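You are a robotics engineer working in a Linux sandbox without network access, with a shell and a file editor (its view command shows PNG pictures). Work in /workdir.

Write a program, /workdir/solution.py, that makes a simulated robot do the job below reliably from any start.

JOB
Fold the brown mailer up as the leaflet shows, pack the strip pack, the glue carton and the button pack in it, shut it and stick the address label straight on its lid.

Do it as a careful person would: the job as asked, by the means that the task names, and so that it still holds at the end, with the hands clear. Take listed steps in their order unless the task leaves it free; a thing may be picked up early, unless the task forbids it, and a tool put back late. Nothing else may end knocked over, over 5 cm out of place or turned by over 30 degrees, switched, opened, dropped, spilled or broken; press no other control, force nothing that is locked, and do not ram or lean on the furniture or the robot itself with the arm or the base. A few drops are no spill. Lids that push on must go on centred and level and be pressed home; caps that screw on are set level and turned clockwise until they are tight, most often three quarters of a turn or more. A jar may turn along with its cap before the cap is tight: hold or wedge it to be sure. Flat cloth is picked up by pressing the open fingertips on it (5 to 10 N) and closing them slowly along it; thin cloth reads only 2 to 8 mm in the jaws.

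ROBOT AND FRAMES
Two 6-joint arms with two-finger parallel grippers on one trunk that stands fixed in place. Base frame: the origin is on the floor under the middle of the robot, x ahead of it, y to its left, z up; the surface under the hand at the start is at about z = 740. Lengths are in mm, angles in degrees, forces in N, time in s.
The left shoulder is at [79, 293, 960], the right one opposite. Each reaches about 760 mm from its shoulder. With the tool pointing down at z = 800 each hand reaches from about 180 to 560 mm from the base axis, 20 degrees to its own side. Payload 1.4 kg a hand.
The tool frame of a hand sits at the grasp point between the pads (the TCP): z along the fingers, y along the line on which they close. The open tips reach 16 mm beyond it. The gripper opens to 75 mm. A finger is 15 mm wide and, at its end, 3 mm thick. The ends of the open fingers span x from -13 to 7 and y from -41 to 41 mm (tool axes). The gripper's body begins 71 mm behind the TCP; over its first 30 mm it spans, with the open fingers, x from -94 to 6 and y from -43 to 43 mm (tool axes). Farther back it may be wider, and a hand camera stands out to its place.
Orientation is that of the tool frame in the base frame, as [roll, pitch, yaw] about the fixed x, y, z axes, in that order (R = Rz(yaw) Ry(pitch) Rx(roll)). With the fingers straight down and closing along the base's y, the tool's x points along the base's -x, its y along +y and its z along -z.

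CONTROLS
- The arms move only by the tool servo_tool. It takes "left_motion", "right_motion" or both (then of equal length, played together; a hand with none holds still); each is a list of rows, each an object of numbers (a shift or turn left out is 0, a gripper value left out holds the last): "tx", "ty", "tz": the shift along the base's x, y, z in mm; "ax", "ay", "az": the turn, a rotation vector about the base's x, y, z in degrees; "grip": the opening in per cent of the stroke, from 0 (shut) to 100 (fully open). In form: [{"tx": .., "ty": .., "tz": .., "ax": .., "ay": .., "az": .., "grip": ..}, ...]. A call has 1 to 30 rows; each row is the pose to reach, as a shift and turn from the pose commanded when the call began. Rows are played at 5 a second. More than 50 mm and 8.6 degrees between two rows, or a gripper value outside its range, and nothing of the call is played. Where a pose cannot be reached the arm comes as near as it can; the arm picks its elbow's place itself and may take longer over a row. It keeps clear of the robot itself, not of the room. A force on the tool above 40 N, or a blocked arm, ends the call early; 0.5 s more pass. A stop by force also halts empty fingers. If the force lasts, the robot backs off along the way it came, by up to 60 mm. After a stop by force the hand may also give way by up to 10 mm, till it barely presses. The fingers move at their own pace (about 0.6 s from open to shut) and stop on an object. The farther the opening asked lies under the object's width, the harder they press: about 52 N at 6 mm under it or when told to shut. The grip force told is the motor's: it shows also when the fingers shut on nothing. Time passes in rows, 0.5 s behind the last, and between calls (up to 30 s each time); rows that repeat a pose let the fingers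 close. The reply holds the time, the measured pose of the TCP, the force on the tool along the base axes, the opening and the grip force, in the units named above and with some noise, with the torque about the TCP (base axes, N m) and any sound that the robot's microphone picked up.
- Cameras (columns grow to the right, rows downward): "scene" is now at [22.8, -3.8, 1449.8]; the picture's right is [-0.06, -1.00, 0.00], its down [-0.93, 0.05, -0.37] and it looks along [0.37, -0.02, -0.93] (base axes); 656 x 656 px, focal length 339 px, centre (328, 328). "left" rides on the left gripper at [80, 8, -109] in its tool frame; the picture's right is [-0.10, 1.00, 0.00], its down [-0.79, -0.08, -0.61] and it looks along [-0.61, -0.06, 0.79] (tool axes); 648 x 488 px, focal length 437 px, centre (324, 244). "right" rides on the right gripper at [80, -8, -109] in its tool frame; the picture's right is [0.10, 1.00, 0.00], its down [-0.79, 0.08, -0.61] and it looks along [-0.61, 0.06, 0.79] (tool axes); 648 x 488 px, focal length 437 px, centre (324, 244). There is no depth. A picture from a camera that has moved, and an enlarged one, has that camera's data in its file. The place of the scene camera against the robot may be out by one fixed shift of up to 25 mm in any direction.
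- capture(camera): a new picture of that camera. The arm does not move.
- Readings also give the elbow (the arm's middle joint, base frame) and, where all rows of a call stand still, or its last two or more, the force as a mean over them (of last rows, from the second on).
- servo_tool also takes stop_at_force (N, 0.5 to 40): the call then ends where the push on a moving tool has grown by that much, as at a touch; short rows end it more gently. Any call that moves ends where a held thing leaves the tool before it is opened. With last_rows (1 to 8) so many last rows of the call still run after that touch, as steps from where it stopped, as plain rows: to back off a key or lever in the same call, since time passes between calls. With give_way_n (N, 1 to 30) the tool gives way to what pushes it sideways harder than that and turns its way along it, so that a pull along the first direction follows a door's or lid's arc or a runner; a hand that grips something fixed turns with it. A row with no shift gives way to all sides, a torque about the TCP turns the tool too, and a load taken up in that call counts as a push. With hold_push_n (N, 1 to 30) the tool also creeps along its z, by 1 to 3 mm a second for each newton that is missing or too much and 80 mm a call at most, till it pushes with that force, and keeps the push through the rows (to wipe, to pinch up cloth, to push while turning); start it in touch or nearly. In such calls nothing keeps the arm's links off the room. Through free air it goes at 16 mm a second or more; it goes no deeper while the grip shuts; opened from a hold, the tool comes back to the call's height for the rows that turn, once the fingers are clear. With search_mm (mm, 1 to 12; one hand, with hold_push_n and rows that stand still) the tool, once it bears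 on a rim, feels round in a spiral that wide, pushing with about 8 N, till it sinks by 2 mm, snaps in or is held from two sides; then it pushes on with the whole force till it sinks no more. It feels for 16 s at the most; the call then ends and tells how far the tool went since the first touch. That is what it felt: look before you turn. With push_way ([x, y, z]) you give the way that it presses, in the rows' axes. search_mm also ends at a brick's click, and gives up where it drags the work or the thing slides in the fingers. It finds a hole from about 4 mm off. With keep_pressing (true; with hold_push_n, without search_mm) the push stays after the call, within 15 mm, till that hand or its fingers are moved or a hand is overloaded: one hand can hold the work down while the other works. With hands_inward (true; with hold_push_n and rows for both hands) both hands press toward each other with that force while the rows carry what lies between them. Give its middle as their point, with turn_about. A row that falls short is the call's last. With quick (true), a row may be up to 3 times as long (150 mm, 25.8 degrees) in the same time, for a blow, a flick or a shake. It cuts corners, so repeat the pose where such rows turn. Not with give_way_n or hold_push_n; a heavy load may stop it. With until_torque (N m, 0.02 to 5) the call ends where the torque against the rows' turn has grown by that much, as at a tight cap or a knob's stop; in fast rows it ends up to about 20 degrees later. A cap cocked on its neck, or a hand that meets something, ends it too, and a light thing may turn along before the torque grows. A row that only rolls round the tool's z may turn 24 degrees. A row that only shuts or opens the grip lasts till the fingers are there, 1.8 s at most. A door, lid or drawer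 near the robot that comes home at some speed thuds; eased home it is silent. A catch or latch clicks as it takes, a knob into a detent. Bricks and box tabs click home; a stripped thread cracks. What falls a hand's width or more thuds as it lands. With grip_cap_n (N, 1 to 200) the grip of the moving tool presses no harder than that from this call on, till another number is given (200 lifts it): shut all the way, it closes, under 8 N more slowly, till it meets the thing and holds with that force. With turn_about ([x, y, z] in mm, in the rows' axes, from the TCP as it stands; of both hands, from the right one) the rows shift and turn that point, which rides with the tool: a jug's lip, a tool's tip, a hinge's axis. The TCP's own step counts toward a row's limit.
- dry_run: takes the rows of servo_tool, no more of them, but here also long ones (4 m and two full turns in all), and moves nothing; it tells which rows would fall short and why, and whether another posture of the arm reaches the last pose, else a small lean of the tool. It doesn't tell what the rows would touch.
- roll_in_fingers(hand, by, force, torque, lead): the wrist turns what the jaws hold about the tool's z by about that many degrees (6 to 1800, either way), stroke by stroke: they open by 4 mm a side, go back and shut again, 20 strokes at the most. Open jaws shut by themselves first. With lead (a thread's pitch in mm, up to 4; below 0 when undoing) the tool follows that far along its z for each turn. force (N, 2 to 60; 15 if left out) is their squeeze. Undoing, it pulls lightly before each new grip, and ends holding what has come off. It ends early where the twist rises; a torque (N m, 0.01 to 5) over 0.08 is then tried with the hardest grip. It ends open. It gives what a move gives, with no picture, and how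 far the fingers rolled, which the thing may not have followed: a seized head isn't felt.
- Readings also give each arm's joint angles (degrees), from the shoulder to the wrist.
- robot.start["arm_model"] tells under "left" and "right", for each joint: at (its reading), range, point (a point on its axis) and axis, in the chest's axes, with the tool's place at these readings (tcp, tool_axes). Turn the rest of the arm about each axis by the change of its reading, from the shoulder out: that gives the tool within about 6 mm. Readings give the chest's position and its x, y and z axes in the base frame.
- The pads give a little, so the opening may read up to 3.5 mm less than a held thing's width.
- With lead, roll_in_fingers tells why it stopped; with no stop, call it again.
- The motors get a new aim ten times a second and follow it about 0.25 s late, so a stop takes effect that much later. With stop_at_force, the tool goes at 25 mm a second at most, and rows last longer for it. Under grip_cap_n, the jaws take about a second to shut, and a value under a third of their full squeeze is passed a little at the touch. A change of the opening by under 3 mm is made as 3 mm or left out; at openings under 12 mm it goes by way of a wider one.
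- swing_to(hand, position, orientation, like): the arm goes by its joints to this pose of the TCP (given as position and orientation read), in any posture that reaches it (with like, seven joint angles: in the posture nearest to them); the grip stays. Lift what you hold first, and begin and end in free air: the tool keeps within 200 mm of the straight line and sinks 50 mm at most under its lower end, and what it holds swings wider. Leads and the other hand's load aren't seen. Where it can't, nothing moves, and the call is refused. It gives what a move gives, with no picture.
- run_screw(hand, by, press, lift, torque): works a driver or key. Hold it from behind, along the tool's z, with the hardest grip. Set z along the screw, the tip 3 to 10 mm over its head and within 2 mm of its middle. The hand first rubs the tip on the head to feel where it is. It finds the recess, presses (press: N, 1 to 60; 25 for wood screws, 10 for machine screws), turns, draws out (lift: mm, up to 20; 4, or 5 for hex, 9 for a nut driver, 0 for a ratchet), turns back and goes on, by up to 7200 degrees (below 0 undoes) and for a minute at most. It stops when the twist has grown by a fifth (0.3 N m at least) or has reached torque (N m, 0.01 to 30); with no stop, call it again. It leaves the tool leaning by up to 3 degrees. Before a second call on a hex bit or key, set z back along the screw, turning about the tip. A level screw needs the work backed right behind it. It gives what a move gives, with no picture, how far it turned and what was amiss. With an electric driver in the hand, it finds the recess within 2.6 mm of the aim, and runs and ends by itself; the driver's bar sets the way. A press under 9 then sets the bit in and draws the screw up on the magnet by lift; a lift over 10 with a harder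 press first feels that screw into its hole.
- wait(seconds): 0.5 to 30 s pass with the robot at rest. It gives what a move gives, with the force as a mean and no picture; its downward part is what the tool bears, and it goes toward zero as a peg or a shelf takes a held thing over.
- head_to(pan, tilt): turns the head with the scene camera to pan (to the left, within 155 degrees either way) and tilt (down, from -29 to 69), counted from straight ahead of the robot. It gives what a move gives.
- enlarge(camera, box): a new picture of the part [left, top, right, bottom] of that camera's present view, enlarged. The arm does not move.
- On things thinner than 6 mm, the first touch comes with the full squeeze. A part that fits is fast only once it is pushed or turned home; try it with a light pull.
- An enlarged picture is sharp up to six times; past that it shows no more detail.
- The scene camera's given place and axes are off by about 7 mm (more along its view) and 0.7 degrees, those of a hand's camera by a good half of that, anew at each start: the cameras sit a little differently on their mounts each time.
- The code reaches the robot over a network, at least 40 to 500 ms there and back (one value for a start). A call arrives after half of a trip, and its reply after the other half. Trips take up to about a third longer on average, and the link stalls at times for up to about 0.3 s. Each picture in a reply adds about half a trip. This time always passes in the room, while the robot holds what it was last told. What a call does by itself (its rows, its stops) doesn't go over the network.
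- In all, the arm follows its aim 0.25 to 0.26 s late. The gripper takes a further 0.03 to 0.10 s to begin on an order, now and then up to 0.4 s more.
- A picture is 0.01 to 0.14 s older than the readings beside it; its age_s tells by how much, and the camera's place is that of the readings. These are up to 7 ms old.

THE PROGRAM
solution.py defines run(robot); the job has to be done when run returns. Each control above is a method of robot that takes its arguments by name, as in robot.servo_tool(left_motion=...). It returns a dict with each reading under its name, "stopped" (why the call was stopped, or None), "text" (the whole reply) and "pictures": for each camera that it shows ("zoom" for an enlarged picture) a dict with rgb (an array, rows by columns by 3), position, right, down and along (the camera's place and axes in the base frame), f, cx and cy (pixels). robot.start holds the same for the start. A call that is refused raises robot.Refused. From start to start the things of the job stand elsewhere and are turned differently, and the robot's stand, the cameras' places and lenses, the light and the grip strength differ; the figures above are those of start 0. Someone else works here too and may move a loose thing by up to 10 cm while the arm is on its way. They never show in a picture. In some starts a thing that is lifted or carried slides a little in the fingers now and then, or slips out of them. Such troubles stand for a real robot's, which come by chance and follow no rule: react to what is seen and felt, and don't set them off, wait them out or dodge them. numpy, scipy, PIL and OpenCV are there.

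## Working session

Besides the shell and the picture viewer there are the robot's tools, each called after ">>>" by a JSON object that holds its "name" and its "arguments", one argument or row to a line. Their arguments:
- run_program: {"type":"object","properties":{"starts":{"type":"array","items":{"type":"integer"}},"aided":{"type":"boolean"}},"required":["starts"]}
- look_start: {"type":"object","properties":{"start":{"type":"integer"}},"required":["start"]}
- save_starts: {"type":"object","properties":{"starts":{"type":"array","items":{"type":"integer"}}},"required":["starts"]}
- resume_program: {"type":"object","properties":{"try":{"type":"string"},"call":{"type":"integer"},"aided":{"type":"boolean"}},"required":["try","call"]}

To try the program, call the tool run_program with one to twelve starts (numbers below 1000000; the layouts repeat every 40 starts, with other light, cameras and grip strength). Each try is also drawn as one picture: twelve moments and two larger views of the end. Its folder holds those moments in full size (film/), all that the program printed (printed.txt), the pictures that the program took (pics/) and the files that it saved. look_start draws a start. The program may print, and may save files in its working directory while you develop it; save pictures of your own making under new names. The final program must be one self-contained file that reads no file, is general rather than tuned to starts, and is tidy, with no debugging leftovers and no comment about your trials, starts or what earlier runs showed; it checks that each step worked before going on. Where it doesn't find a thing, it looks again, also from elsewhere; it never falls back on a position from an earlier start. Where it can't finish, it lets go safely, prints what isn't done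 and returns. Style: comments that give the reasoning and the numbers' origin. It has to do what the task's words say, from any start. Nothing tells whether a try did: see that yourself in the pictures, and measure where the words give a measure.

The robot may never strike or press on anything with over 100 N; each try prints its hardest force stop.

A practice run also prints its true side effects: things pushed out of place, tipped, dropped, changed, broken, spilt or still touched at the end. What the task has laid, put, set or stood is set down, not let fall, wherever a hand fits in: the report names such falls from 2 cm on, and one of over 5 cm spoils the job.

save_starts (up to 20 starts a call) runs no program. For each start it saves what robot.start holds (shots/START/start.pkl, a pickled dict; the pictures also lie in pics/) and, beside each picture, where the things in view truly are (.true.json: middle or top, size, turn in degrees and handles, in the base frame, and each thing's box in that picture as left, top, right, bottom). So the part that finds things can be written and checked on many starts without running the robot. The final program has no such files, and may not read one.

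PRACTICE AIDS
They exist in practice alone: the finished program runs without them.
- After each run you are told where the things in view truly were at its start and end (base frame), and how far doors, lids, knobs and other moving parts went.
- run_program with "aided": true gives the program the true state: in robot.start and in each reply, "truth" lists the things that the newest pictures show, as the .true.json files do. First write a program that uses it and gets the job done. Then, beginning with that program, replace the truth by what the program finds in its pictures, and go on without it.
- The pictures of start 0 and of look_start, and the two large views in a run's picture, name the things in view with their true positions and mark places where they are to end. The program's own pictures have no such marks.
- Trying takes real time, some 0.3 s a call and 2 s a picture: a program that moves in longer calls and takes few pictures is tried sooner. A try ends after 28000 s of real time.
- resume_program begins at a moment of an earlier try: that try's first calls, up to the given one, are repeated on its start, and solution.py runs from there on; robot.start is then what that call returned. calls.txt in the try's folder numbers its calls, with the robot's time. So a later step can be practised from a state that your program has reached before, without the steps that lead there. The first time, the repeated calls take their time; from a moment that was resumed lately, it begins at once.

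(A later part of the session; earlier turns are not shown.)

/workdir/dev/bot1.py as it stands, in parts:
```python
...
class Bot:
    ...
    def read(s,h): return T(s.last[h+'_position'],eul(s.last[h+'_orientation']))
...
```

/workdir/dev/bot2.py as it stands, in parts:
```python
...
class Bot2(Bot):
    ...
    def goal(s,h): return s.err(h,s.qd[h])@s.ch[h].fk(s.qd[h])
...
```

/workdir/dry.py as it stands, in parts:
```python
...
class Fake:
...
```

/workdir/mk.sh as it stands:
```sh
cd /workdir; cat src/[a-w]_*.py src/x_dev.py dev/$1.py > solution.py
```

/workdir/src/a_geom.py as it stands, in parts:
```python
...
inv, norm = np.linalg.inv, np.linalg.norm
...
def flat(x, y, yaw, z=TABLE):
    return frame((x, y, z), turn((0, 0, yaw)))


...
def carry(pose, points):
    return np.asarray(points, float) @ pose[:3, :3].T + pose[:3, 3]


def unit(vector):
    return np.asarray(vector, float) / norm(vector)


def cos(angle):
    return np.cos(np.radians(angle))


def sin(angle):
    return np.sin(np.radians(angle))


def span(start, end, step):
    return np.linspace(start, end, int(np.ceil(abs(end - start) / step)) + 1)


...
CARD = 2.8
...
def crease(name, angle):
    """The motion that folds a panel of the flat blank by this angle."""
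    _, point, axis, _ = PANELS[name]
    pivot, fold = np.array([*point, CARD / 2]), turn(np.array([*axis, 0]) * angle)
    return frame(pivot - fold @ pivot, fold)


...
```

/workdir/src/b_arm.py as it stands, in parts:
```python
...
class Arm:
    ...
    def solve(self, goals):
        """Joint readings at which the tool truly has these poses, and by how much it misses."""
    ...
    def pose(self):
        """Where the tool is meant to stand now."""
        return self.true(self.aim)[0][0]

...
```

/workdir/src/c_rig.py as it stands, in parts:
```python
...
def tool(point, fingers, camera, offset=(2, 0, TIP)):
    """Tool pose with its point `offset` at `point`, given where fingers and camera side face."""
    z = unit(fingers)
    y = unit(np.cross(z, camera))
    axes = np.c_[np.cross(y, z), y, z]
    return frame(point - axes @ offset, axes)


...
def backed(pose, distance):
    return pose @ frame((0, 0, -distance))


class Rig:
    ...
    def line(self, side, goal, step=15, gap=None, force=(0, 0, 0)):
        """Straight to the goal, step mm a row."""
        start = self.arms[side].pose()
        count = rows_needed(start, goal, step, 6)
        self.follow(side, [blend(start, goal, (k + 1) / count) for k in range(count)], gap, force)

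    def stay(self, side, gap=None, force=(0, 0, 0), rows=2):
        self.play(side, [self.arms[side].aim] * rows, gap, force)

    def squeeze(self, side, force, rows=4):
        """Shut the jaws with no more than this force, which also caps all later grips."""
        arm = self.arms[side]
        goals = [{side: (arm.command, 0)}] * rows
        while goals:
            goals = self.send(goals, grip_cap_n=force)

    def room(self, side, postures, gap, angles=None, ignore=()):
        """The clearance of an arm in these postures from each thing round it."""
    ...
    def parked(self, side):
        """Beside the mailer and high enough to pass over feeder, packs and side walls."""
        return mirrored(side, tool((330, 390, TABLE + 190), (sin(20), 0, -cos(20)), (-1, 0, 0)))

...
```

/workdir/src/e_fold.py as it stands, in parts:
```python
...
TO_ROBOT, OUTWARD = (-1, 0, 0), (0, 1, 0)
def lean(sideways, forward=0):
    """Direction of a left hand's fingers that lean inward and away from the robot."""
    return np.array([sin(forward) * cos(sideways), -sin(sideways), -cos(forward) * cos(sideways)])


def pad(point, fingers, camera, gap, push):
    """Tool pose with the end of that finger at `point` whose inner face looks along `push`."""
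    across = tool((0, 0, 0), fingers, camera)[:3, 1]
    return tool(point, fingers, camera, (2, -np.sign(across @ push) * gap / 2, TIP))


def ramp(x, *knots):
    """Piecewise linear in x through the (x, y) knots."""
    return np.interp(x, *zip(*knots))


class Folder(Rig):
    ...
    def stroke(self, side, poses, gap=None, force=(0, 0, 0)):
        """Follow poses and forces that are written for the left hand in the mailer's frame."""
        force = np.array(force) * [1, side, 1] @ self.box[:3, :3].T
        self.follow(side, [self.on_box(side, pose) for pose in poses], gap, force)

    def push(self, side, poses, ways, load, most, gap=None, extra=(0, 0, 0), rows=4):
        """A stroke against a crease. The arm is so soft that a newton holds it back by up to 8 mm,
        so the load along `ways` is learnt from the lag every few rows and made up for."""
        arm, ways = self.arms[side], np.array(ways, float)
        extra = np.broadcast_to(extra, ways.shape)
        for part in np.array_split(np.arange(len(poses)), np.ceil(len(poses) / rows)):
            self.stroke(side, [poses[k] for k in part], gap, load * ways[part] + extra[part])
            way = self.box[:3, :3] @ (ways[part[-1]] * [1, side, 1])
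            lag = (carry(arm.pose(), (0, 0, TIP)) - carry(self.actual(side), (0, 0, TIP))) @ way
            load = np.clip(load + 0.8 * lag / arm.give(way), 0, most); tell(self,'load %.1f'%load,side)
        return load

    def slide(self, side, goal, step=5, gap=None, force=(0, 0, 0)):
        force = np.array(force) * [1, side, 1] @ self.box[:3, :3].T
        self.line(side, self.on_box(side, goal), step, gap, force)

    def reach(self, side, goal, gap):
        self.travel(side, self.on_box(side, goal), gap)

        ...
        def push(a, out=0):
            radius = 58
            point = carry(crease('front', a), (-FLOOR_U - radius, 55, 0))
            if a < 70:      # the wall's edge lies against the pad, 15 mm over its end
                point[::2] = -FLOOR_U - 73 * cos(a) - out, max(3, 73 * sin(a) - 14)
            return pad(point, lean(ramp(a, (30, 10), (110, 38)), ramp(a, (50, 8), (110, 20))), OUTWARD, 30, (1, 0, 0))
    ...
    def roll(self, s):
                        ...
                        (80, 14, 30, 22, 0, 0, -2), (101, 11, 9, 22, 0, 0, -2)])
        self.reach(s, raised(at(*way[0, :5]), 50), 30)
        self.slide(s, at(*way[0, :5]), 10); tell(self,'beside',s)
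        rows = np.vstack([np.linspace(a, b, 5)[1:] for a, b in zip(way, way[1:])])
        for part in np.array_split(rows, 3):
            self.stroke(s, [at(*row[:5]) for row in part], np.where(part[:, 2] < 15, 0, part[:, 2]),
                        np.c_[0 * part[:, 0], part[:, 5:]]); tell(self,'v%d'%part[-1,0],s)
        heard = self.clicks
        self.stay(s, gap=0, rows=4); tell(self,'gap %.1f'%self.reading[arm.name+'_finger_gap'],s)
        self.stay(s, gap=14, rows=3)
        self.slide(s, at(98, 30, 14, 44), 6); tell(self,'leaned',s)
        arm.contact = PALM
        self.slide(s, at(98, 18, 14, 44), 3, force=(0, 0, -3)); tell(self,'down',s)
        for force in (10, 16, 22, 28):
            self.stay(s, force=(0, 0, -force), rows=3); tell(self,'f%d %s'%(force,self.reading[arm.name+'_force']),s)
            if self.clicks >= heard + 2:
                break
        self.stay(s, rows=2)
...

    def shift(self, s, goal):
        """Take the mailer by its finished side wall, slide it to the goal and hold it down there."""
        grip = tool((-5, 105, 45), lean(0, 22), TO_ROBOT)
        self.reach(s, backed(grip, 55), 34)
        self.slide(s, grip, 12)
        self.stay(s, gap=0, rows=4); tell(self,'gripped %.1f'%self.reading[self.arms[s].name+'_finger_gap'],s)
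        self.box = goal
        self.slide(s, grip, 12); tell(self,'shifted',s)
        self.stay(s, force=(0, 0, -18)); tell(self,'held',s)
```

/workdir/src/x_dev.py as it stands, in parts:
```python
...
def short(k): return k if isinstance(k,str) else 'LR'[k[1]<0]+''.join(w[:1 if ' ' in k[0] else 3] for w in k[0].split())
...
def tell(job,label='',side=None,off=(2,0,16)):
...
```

```bash
cd /workdir
python3 - <<'E'
s=open('src/e_fold.py').read()
a=s.index("        self.stay(s, gap=14, rows=3)"); b=s.index("    def shift(")
s=s[:a]+'''        self.squeeze(s, 7)
        for force in (8, 14, 20):
            self.stay(s, force=(0, 0, -force), rows=3); tell(self,'f%d'%force,s)
        self.stay(s, rows=1)
        self.stay(s, gap=30, rows=2); tell(self,'open',s)
        self.slide(s, backed(at(90, 11, 30, 22), 100), 14); tell(self,'out',s)

'''+s[b:]
s=s.replace("        self.stay(s, gap=0, rows=4); tell(self,'gap %.1f'","        self.squeeze(s, 200); tell(self,'gap %.1f'")
a=s.index("    def shift(")
s=s[:a]+'''    def take_wall(self, s, forward=22, u=-5):
        grip = tool((u, 105, 45), lean(0, forward), TO_ROBOT)
        self.reach(s, backed(grip, 60), 34)
        self.slide(s, grip, 12)
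        self.squeeze(s, 200); tell(self,'gripped %.1f'%self.reading[self.arms[s].name+'_finger_gap'],s)

    def shift(self, s, goal):
        """Slide the mailer by the wall that this hand holds, and hold it down at the goal."""
        grip = inv(self.box) @ self.arms[s].pose()
        self.box = goal
        self.line(s, goal @ grip, 12); tell(self,'shifted',s)
        self.stay(s, force=(0, 0, -18)); tell(self,'held',s)

    def leave_wall(self, s):
        self.stay(s, rows=1)
        self.stay(s, gap=34, rows=2)
        self.line(s, backed(self.arms[s].pose(), 65), 14)

    def lid_frame(self, angle=None):
        return crease('back', self.angles['back']) @ crease('lid', self.angles.get('lid', 0) if angle is None else angle)

    def fold_tuck(self, s, slant=45):
        lid = self.lid_frame()

        def pinch(angle):
            grip = tool((303, 62, CARD / 2), (-sin(slant), -cos(slant), 0), (-1, 0, 0))
            return lid @ crease('tuck', angle) @ grip

        self.reach(s, backed(pinch(0), 70), 44)
        self.slide(s, pinch(0), 12)
        self.squeeze(s, 200); tell(self,'pinched %.1f'%self.reading[self.arms[s].name+'_finger_gap'],s)
        for part in np.array_split(span(0, 118, 5)[1:], 3):
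            self.stroke(s, [pinch(t) for t in part]); tell(self,'t%d'%part[-1],s)
        self.stroke(s, [pinch(t) for t in span(112, 60, 7)]); tell(self,'eased',s)
        self.angles['tuck'] = 60
        self.stay(s, gap=36, rows=2)
        self.slide(s, backed(pinch(60), 70), 14); tell(self,'off',s)

    def fold_wing(self, s, slant=35):
        lid = self.lid_frame()

        def at(v, ahead, gap):
            return lid @ pad((212, v, CARD + ahead), (-sin(slant), -cos(slant), 0), (-1, 0, 0), gap, (0, 0, -1))

        def swung(e):
            return at(97.6 + 50 * cos(e) + 3 * sin(e), 50 * sin(e) - ramp(e, (0, 8), (90, 0)), gap(e))

        def gap(e):
            return ramp(e, (20, 10), (85, 75), (120, 70), (135, 48))

        self.reach(s, backed(at(148, -22, 10), 55), 10)
        self.slide(s, at(148, -22, 10), 12); tell(self,'behind',s)
        arc = span(0, 135, 7)
        ways = [lid[:3, :3] @ (0, -sin(e), cos(e)) for e in arc]
        self.push(s, [swung(e) for e in arc], ways, 1.5, 5, [gap(e) for e in arc])
        gaps = [40, 31, 22, 14, 6]
        self.stroke(s, [at(v, g - 6, g) for v, g in zip((60, 56, 53, 52, 52), gaps)], gaps[:-1] + [0], (0, -1.5, 0))
        self.squeeze(s, 200); tell(self,'gap %.1f'%self.reading[self.arms[s].name+'_finger_gap'],s)
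        self.stay(s, rows=10)
        self.stroke(s, [at(v, n, g) for v, n, g in ((54, 20, 34), (62, 42, 60), (82, 54, 72), (105, 54, 72))], [34, 60, 72, 72]); tell(self,'opened',s)
        self.angles['wing', s] = 95
        self.slide(s, backed(at(110, 54, 72), 40), 14); tell(self,'off',s)

    def shut(self, s, v=0):
        def clamp(lid, tuck, behind, ahead):
            """One fingertip on the lid and one on the flap, so far from the crease between them."""
            top = self.lid_frame(lid)
            rear = carry(top, (269.1 - behind, v, 0))
            front = carry(top @ crease('tuck', tuck), (269.1 + ahead, v, 0))
            across = unit(rear - front)
            return tool((rear + front) / 2, (-across[2], 0, across[0]) * np.array(-1), OUTWARD), norm(rear - front)

        way = np.array([(10, 70, 2, 50), (18, 100, 14, 50), (30, 116, 30, 48), (64, 118, 36, 46)])
        rows = np.vstack([way[:1]] + [np.linspace(a, b, 7)[1:] for a, b in zip(way, way[1:])])
        poses, gaps = zip(*[clamp(*row) for row in rows])
        self.reach(s, backed(poses[0], 50), gaps[0])
        self.slide(s, poses[0], 10)
        for part in np.array_split(np.arange(len(rows)), 4):
            self.stroke(s, [poses[k] for k in part], [gaps[k] for k in part], (0, 0, -3)); tell(self,'lid %d'%rows[part[-1],0],s)
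'''
s=s.replace("self.stroke(s, [poses[k] for k in part], gap, load","XX").replace("self.stroke(side, [poses[k] for k in part], gap, load * ways[part] + extra[part])","self.stroke(side, [poses[k] for k in part], gaps[part], load * ways[part] + extra[part])").replace("        extra = np.broadcast_to(extra, ways.shape)\n","        extra, gaps = np.broadcast_to(extra, ways.shape), np.broadcast_to(gap, len(ways))\n")
open('src/e_fold.py','w').write(s)
E
cat > scan.py <<'E'
# scan(step, angles): margins of a step over box poses
exec(open('/workdir/dry.py').read())
DONE={'front':88,'back':88}
for s_ in (1,-1): DONE.update({('front ear',s_):90,('back ear',s_):90,('outer',s_):90,('top',s_):81,('inner',s_):99})
def record(step,angles,cls=None):
    job=(cls or Folder)(Fake()); job.box=np.eye(4); job.angles=dict(angles); rec=[]; cur={}
    for s in (1,-1): job.arms[s].pose=lambda s=s:cur[s]
    job.actual=lambda s:cur[s]
    def follow(side,poses,gap=None,force=(0,0,0)):
        if gap is not None and np.ravel(gap)[0] is not None: job.arms[side].gap=np.max(gap)
        for p in list(poses)[::-2][::-1]: rec.append((side,p,job.arms[side].gap,cur.get(-side),job.arms[-side].gap,dict(job.angles)))
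        cur[side]=poses[-1]
    job.follow=follow; job.travel=lambda side,goal,gap:follow(side,[goal],gap); job.stay=job.squeeze=lambda *a,**k:None
    step(job); return rec
J=Folder(Fake())
def margins(rec,box,watch=()):
    out={}
    for s in (1,-1):
        R=[r for r in rec if r[0]==s]
        if not R: continue
        A=J.arms[s]; q,miss=A.solve([box@r[1] for r in R]); out['miss']=max(out.get('miss',0),miss.max())
        m=np.minimum(q-A.limits[0],A.limits[1]-q).min(0); out['J'+'LR'[s<0]]='%d:%d'%(m.argmin()+1,m.min()); out['lim']=min(out.get('lim',99),m.min())
        B=J.arms[-s]; o=R[-1][3]; B.aim=B.solve([box@o if o is not None else J.parked(-s)])[0][0]; B.gap=R[-1][4]; J.box=box; J.angles=R[len(R)//2][5]
        for k,v in J.room(s,q,max(r[2] for r in R)).items():
            if k in('arm','plate','table') or k in watch: out[short(k)]=min(out.get(short(k),999),v.min())
    return out
def scan(rec,xs,ys,ps,watch=()):
    for p in ps:
        print('psi',p,' y:',list(ys))
        for x in xs:
            row=[]
            for y in ys:
                o=margins(rec,flat(x,y,p),watch); c={k:v for k,v in o.items() if k not in('miss','lim','JL','JR','table')}; k=min(c,key=c.get)
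                row.append('%-14s'%('x'+str(o.get('JL',''))+' '+str(o.get('JR','')) if o['miss']>2 else '%d %s%d'%(o['lim'],k[:4],c[k])))
            print(x,*row)
E
cat > t1.py <<'E'
exec(open('/workdir/scan.py').read())
for name,step in (('tuck45',lambda j:(j.take_wall(-1),j.fold_tuck(1,45))),('wing35',lambda j:(j.take_wall(-1),j.fold_wing(1,35))),('shut',lambda j:j.shut(1))):
    print(name); scan(record(step,DONE),(380,440,500),(-80,0,80),(-20,0,20))
E
sh mk.sh f1; python3 t1.py
```

```text
tuck45
psi -20  y: [-80, 0, 80]
380 x4:3 3:41      x3:3 4:49      x3:3 4:41     
440 x3:3 3:55      x4:3 4:48      x3:3 4:39     
500 x3:3 4:52      x3:3 4:45      x3:3 4:34     
psi 0  y: [-80, 0, 80]
380 x3:3 3:46      x3:3 3:56      x3:3 4:51     
440 x4:3 4:60      x3:3 4:55      x3:3 4:47     
500 x3:3 4:55      x4:3 4:50      x3:3 4:41     
psi 20  y: [-80, 0, 80]
380 x4:3 3:53      x3:3 4:60      x2:3 4:55     
440 x4:3 4:58      x3:3 4:55      x3:3 4:49     
500 x4:3 4:52      x4:3 4:48      x3:3 4:40     
wing35
psi -20  y: [-80, 0, 80]
380 x4:3 3:41      x3:3 4:49      x3:3 4:41     
440 x4:10 3:55     x3:3 4:48      x3:3 4:39     
500 x4:3 4:52      x4:3 4:45      x4:3 4:34     
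psi 0  y: [-80, 0, 80]
380 32 plat60      14 plat60      x4:3 4:51     
440 19 arm89       x4:3 4:55      x4:3 4:47     
500 x4:14 4:55     x4:3 4:50      x4:3 4:41     
psi 20  y: [-80, 0, 80]
380 41 plat102     34 arm98       28 arm88      
440 40 arm113      35 arm102      28 arm93      
500 40 arm115      35 arm105      24 arm97      
shut
psi -20  y: [-80, 0, 80]
380 x3:3           x3:3           x3:3          
440 x3:3           x3:3           x3:3          
500 x3:3           x3:3           x3:3          
psi 0  y: [-80, 0, 80]
380 x3:3           x3:3           x4:3          
440 x3:3           x3:3           x3:3          
500 x3:3           x3:3           x3:3          
psi 20  y: [-80, 0, 80]
380 x3:3           x3:3           x3:3          
440 x3:3           x3:3           x3:3          
500 x3:3           x3:3           x3:3          
```

```bash
cd /workdir && ls && wc -l src/*.py dev/*.py
```

```text
an1.py
an3.py
an4.py
an5.py
dev
dry.py
film.py
fit0.py
fit1.py
fit2.py
geo.py
holdopt.py
lay.py
mk.sh
mont.py
off.py
over.py
pics
rect.py
runs
scan.py
shots
side.py
smoke.py
solution.py
src
start0
t1.py
t2.py
tools_list.py
v
  140 src/a_geom.py
  149 src/b_arm.py
  167 src/c_rig.py
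  369 src/e_fold.py
   81 src/x_dev.py
   22 dev/bot0.py
   75 dev/bot1.py
   68 dev/bot2.py
   17 dev/e1.py
   24 dev/e10.py
   14 dev/e11.py
   21 dev/e12.py
   21 dev/e2.py
   29 dev/e3.py
   14 dev/e4.py
   17 dev/e5.py
   18 dev/e6.py
   26 dev/e7.py
   17 dev/e8.py
   20 dev/e9.py
    7 dev/f1.py
   11 dev/f2.py
   44 dev/kin.py
   46 dev/model.py
    1 dev/par36.py
 1418 total
```

```bash
cd /workdir && cat src/a_geom.py src/b_arm.py
```

```text
import re
import time

import cv2
import numpy as np
from scipy.ndimage import map_coordinates
from scipy.optimize import least_squares
from scipy.spatial.transform import Rotation

inv, norm = np.linalg.inv, np.linalg.norm
LEFT, RIGHT = 1, -1     # a hand is named by the sign of y on its side
TABLE = 740.0


class Failed(Exception):
    """A step did not work; the text says which."""


# ---------------------------------------------------------------- geometry (mm, degrees)

def turn(vector):
    return Rotation.from_rotvec(np.asarray(vector, float), degrees=True).as_matrix()


def turn_vector(matrix):
    return Rotation.from_matrix(matrix).as_rotvec(degrees=True)


def frame(origin=(0, 0, 0), axes=np.eye(3)):
    pose = np.eye(4)
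    pose[:3, :3], pose[:3, 3] = axes, origin
    return pose


def flat(x, y, yaw, z=TABLE):
    return frame((x, y, z), turn((0, 0, yaw)))


def yaw_of(pose):
    return np.degrees(np.arctan2(pose[1, 0], pose[0, 0]))


def carry(pose, points):
    return np.asarray(points, float) @ pose[:3, :3].T + pose[:3, 3]


def unit(vector):
    return np.asarray(vector, float) / norm(vector)


def cos(angle):
    return np.cos(np.radians(angle))


def sin(angle):
    return np.sin(np.radians(angle))


def span(start, end, step):
    return np.linspace(start, end, int(np.ceil(abs(end - start) / step)) + 1)


def blend(a, b, share):
    """The pose that lies this share of the way from a to b."""
    twist = turn_vector(b[:3, :3] @ a[:3, :3].T)
    return frame(a[:3, 3] + share * (b[:3, 3] - a[:3, 3]), turn(share * twist) @ a[:3, :3])


def rows_needed(a, b, step, twist):
    far = norm(b[:3, 3] - a[:3, 3]) / step
    return int(np.ceil(max(far, norm(turn_vector(b[:3, :3] @ a[:3, :3].T)) / twist, 0.1)))


# ---------------------------------------------------------------- the mailer
# Its frame: origin on the table under the middle of the floor panel, u (x) toward the lid,
# v (y) to the left. The outlines are those of the flat blank, measured in the pictures.

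CARD = 2.8
FLOOR_U, FLOOR_V = 66.5, 108.3


def both_halves(half):
    half = np.array(half, float)
    return np.vstack([half, (half * [1, -1])[::-1]])


def blank():
    """name: (parent, a point of the crease, its axis, outline). Paired panels are (name, side)."""
    panels = {
        'floor': (None, None, None, both_halves([(-66.5, 108.3), (66.5, 108.3)])),
        'front': ('floor', (-66.5, 0), (0, 1), both_halves([(-139, 105), (-66.5, 105)])),
        'back': ('floor', (66.5, 0), (0, -1), both_halves([(66.5, 105), (139.6, 105)])),
        'lid': ('back', (139.6, 0), (0, -1), both_halves([(139.6, 97.6), (269.1, 97.6)])),
        'tuck': ('lid', (269.1, 0), (0, -1),
                 both_halves([(269.1, 93), (315, 93), (326, 90), (334, 82), (336.5, 71)]))}
    ear = np.array([(69.5, 105), (137.5, 105), (134.5, 142), (121.5, 166), (73, 166), (69.5, 163)])
    wing = [(142, 97.6), (263, 97.6), (240, 161.5), (195, 161.5), (172, 145), (157, 131),
            (148, 119), (143.5, 108)]
    for s in (LEFT, RIGHT):
        for name, parent, crease, outline in (
                ('front ear', 'front', 105, ear * [-1, 1]), ('back ear', 'back', 105, ear),
                ('wing', 'lid', 97.6, wing),
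                ('outer', 'floor', 108.3, [(-68, 108.3), (68, 108.3), (68, 181.3), (-68, 181.3)]),
                ('top', ('outer', s), 181.3, [(-64, 181.3), (64, 181.3), (64, 188.2), (-64, 188.2)]),
                ('inner', ('top', s), 188.2, [(-64, 188.2), (64, 188.2), (61.3, 258), (-61.3, 258)])):
            panels[name, s] = (parent, (0, s * crease), (s, 0), np.array(outline, float) * [1, s])
    return panels


PANELS = blank()


def crease(name, angle):
    """The motion that folds a panel of the flat blank by this angle."""
    _, point, axis, _ = PANELS[name]
    pivot, fold = np.array([*point, CARD / 2]), turn(np.array([*axis, 0]) * angle)
    return frame(pivot - fold @ pivot, fold)


def panel_frames(pose, angles):
    frames = {'floor': pose}
    for name, (parent, *_) in PANELS.items():
        if parent:
            frames[name] = frames[parent] @ crease(name, angles.get(name, 0))
    return frames


def outward(outline):
    """Unit normals of a convex outline's edges, pointing out."""
    along = np.roll(outline, -1, 0) - outline
    normals = along[:, ::-1] * [1, -1] / norm(along, axis=1)[:, None]
    return normals * np.sign(np.sum(normals * (outline - outline.mean(0)), 1))[:, None]


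def slab_distance(pose, outline, thickness, points):
    """From points to a convex outline that is thickened along its frame's z (never too large)."""
    local, normals = carry(inv(pose), points), outward(outline)
    beside = (local[..., :2] @ normals.T - np.sum(normals * outline, 1)).max(-1)
    above = np.abs(local[..., 2] - thickness / 2) - thickness / 2
    return np.hypot(np.maximum(beside, 0), np.maximum(above, 0))


# ---------------------------------------------------------------- one arm

JOINTS = [0, 1, 3, 4, 5, 6]     # the third of the seven readings is no joint
TIP = 16.0                      # the fingertips lie this far beyond the TCP
PALM = (6, 0, -71)              # the edge of the gripper's body between the fingers
# Friction makes each joint trail its command by this much (measured in free moves).
LAG = np.array([0.38, 1.4, 1.05, 1.15, 1.1, 0.95])
# N m per radian with which the joints pull toward their command.
STIFFNESS = np.array([80, 80, 80, 10, 10, 10.0])


def hand_balls(gap):
    """Balls (x, y, z, radius) in the tool frame that cover the gripper and its camera."""
    balls = [(x, y, -63, 14) for x in (-82, -57, -31, -6) for y in (-32, -11, 11, 32)]
    balls += [(-44, 0, -95, 32), (-44, 0, -125, 32), (-80, 0, -90, 20), (-44, 0, -166, 40),
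              (80, 0, -115, 20), (45, 0, -115, 9), (15, 0, -115, 9)]
    # A finger is a wedge: straight on the camera's side, sloping at 45 degrees on the other.
    for z, back, thick, count in ((14, -4, 2.5, 2), (6, -12, 4, 2), (-4, -22, 7, 3),
                                  (-14, -33, 12, 3), (-26, -48, 17, 3), (-41, -85, 24, 4)):
        balls += [(x, side * (gap + thick) / 2, z, thick / 2) for side in (1, -1)
                  for x in np.linspace(back + thick / 2, 7 - thick / 2, count)]
    return np.array(balls, float)


class Arm:
    """Kinematics of one arm, for many postures at once, as it is read and as it truly stands."""

    contact = (0, 0, TIP)       # the point of the hand that pushes

    def __init__(self, side, start):
        self.name = 'left' if side == LEFT else 'right'
        model, chest = start['arm_model'][self.name], np.array(start['chest position'])
        self.zero = np.array(model['at'])[JOINTS]
        self.limits = np.array(model['range'])[JOINTS].T
        self.points = np.array(model['point'])[JOINTS] + chest
        self.axes = np.array([unit(model['axis'][j]) for j in JOINTS])
        self.home = frame(model['tcp'] + chest, turn(turn_vector(np.array(model['tool_axes']).T)))
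        # Rows: joint offsets, sag per N m of weight, shift and tilt of the arm's foot.
        self.error = np.zeros((3, 6))
        self.gap = start[self.name + '_finger_gap']
        self.resync(start)

    def joints(self, reading):
        return np.array(reading[self.name + '_joint angles'])[JOINTS]

    def resync(self, reading):
        """Take the command to be where the arm stands."""
        self.aim = self.ordered = self.joints(reading)
        self.drag = np.zeros(6)
        self.command = self.nominal(self.aim)[0][0]

    def nominal(self, q):
        """Tool poses, joint points and joint axes by the robot's own model."""
        q = np.atleast_2d(q)
        spin, shift = np.tile(np.eye(3), (len(q), 1, 1)), np.zeros((len(q), 3))
        points, axes = [], []
        for point, axis, angle in zip(self.points, self.axes, (q - self.zero).T):
            points.append(spin @ point + shift)
            axes.append(spin @ axis)
            skew = np.cross(np.eye(3), axis)
            spin = spin @ (np.eye(3) + sin(angle)[:, None, None] * skew
                           + (1 - cos(angle))[:, None, None] * (skew @ skew))
            shift = points[-1] - spin @ point
        poses = np.tile(np.eye(4), (len(q), 1, 1))
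        poses[:, :3, :3], poses[:, :3, 3] = spin, shift
        return poses @ self.home, np.stack(points, 1), np.stack(axes, 1)

    def true(self, q, error=None):
        """The same with the calibrated errors."""
        offset, sag, foot = self.error if error is None else error
        poses, points, axes = self.nominal(q)
        # Rough masses (kg) of the links beyond each joint: only the load's shape matters.
        centres = [points[:, 1:3].mean(1), points[:, 2:4].mean(1), points[:, 4], points[:, 5],
                   (poses @ [-35, 0, -100, 1])[:, :3]]
        weight = np.zeros((len(poses), 6))
        for last, (mass, centre) in enumerate(zip((1.2, 0.9, 0.45, 0.4, 0.75), centres), 2):
            lever = np.cross(axes[:, :last], centre[:, None] - points[:, :last])
            weight[:, :last] -= 9.81e-3 * mass * lever[..., 2]
        poses, points, axes = self.nominal(q + offset + sag * weight)
        base = frame(self.points[0] + foot[:3], turn(foot[3:])) @ frame(-self.points[0])
        return base @ poses, carry(base, points), axes @ base[:3, :3].T

    def solve(self, goals):
        """Joint readings at which the tool truly has these poses, and by how much it misses."""
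        goals = np.array(goals)
        out = goals[:, :2, 3] - self.points[0, :2]
        q = np.tile([0, 35, 90, 50, 90, 0.0], (len(goals), 1))
        q[:, 0] = -np.degrees(np.arctan2(out[:, 1], out[:, 0]))
        for _ in range(30):
            poses, points, axes = self.true(q)
            twist = turn_vector(goals[:, :3, :3] @ poses[:, :3, :3].transpose(0, 2, 1))
            # A degree of twist counts like 3 mm.
            miss = np.hstack([goals[:, :3, 3] - poses[:, :3, 3], 3 * twist])
            if np.abs(miss).max() < 0.05:
                break
            slope = np.concatenate([np.radians(np.cross(axes, poses[:, None, :3, 3] - points)),
                                    3 * axes], 2)
            step = np.linalg.solve(slope @ slope.transpose(0, 2, 1) + 0.02 * np.eye(6),
                                   slope @ miss[..., None])[..., 0]
            step /= np.maximum(1, np.abs(step).max(1, keepdims=True) / 25)
            q = np.clip(q + step, self.limits[0] + 3, self.limits[1] - 3)
        return q, norm(miss, axis=1)

    def pose(self):
        """Where the tool is meant to stand now."""
        return self.true(self.aim)[0][0]

    def balls(self, q, gap):
        """Centres (postures, balls, 3) and radii of balls round hand, wrist and both long links."""
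        poses, points, axes = self.true(q)
        hand = hand_balls(gap)
        motor = points[:, 4] - 27 * axes[:, 4]
        links = [points[:, j] + share * (points[:, j - 1] - points[:, j])
                 for j in (3, 2) for share in (0, 0.2, 0.4, 0.6, 0.8)]
        centres = hand[:, :3] @ poses[:, :3, :3].transpose(0, 2, 1) + poses[:, None, :3, 3]
        centres = np.concatenate([centres, np.stack([points[:, 4], motor, *links], 1)], 1)
        return centres, np.r_[hand[:, 3], 38, 40, [45] * len(links)]

    def levers(self, q):
        """Metres that the fingertips move for a radian of each joint, and the joints' axes."""
        (pose,), (points,), (axes,) = self.nominal(q)
        return np.cross(axes, carry(pose, self.contact) - points) / 1000, axes

    def give(self, way):
        """Millimetres by which a newton along this direction holds the fingertips back."""
        return 1000 * np.sum((self.levers(self.aim)[0] @ way) ** 2 / STIFFNESS)

    def order(self, q, force):
        """The pose to command so that the joints come to q and the fingertips push with force."""
        # A joint that has moved 0.1 degrees one way is sliding that way against its friction.
        self.drag = np.clip(self.drag + (q - self.aim) / 0.1, -1, 1)
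        self.aim = q
        levers, axes = self.levers(q)
        wind = np.degrees(levers @ force / STIFFNESS)
        # A tool that stands some 25 degrees off its command counts as blocked.
        wind /= max(1, norm(wind @ axes) / 21)
        self.ordered = np.clip(q + LAG * self.drag + wind, self.limits[0] + 0.3, self.limits[1] - 0.3)
        return self.nominal(self.ordered)[0][0]

    def row(self, pose, gap):
        """The row of servo_tool that commands this pose."""
        change = np.r_[pose[:3, 3] - self.command[:3, 3],
                       turn_vector(pose[:3, :3] @ self.command[:3, :3].T)]
        row = dict(zip(('tx', 'ty', 'tz', 'ax', 'ay', 'az'), change.tolist()))
        if gap is not None:
            row['grip'] = float(np.clip(gap / 0.75, 0, 100))
        return row
```

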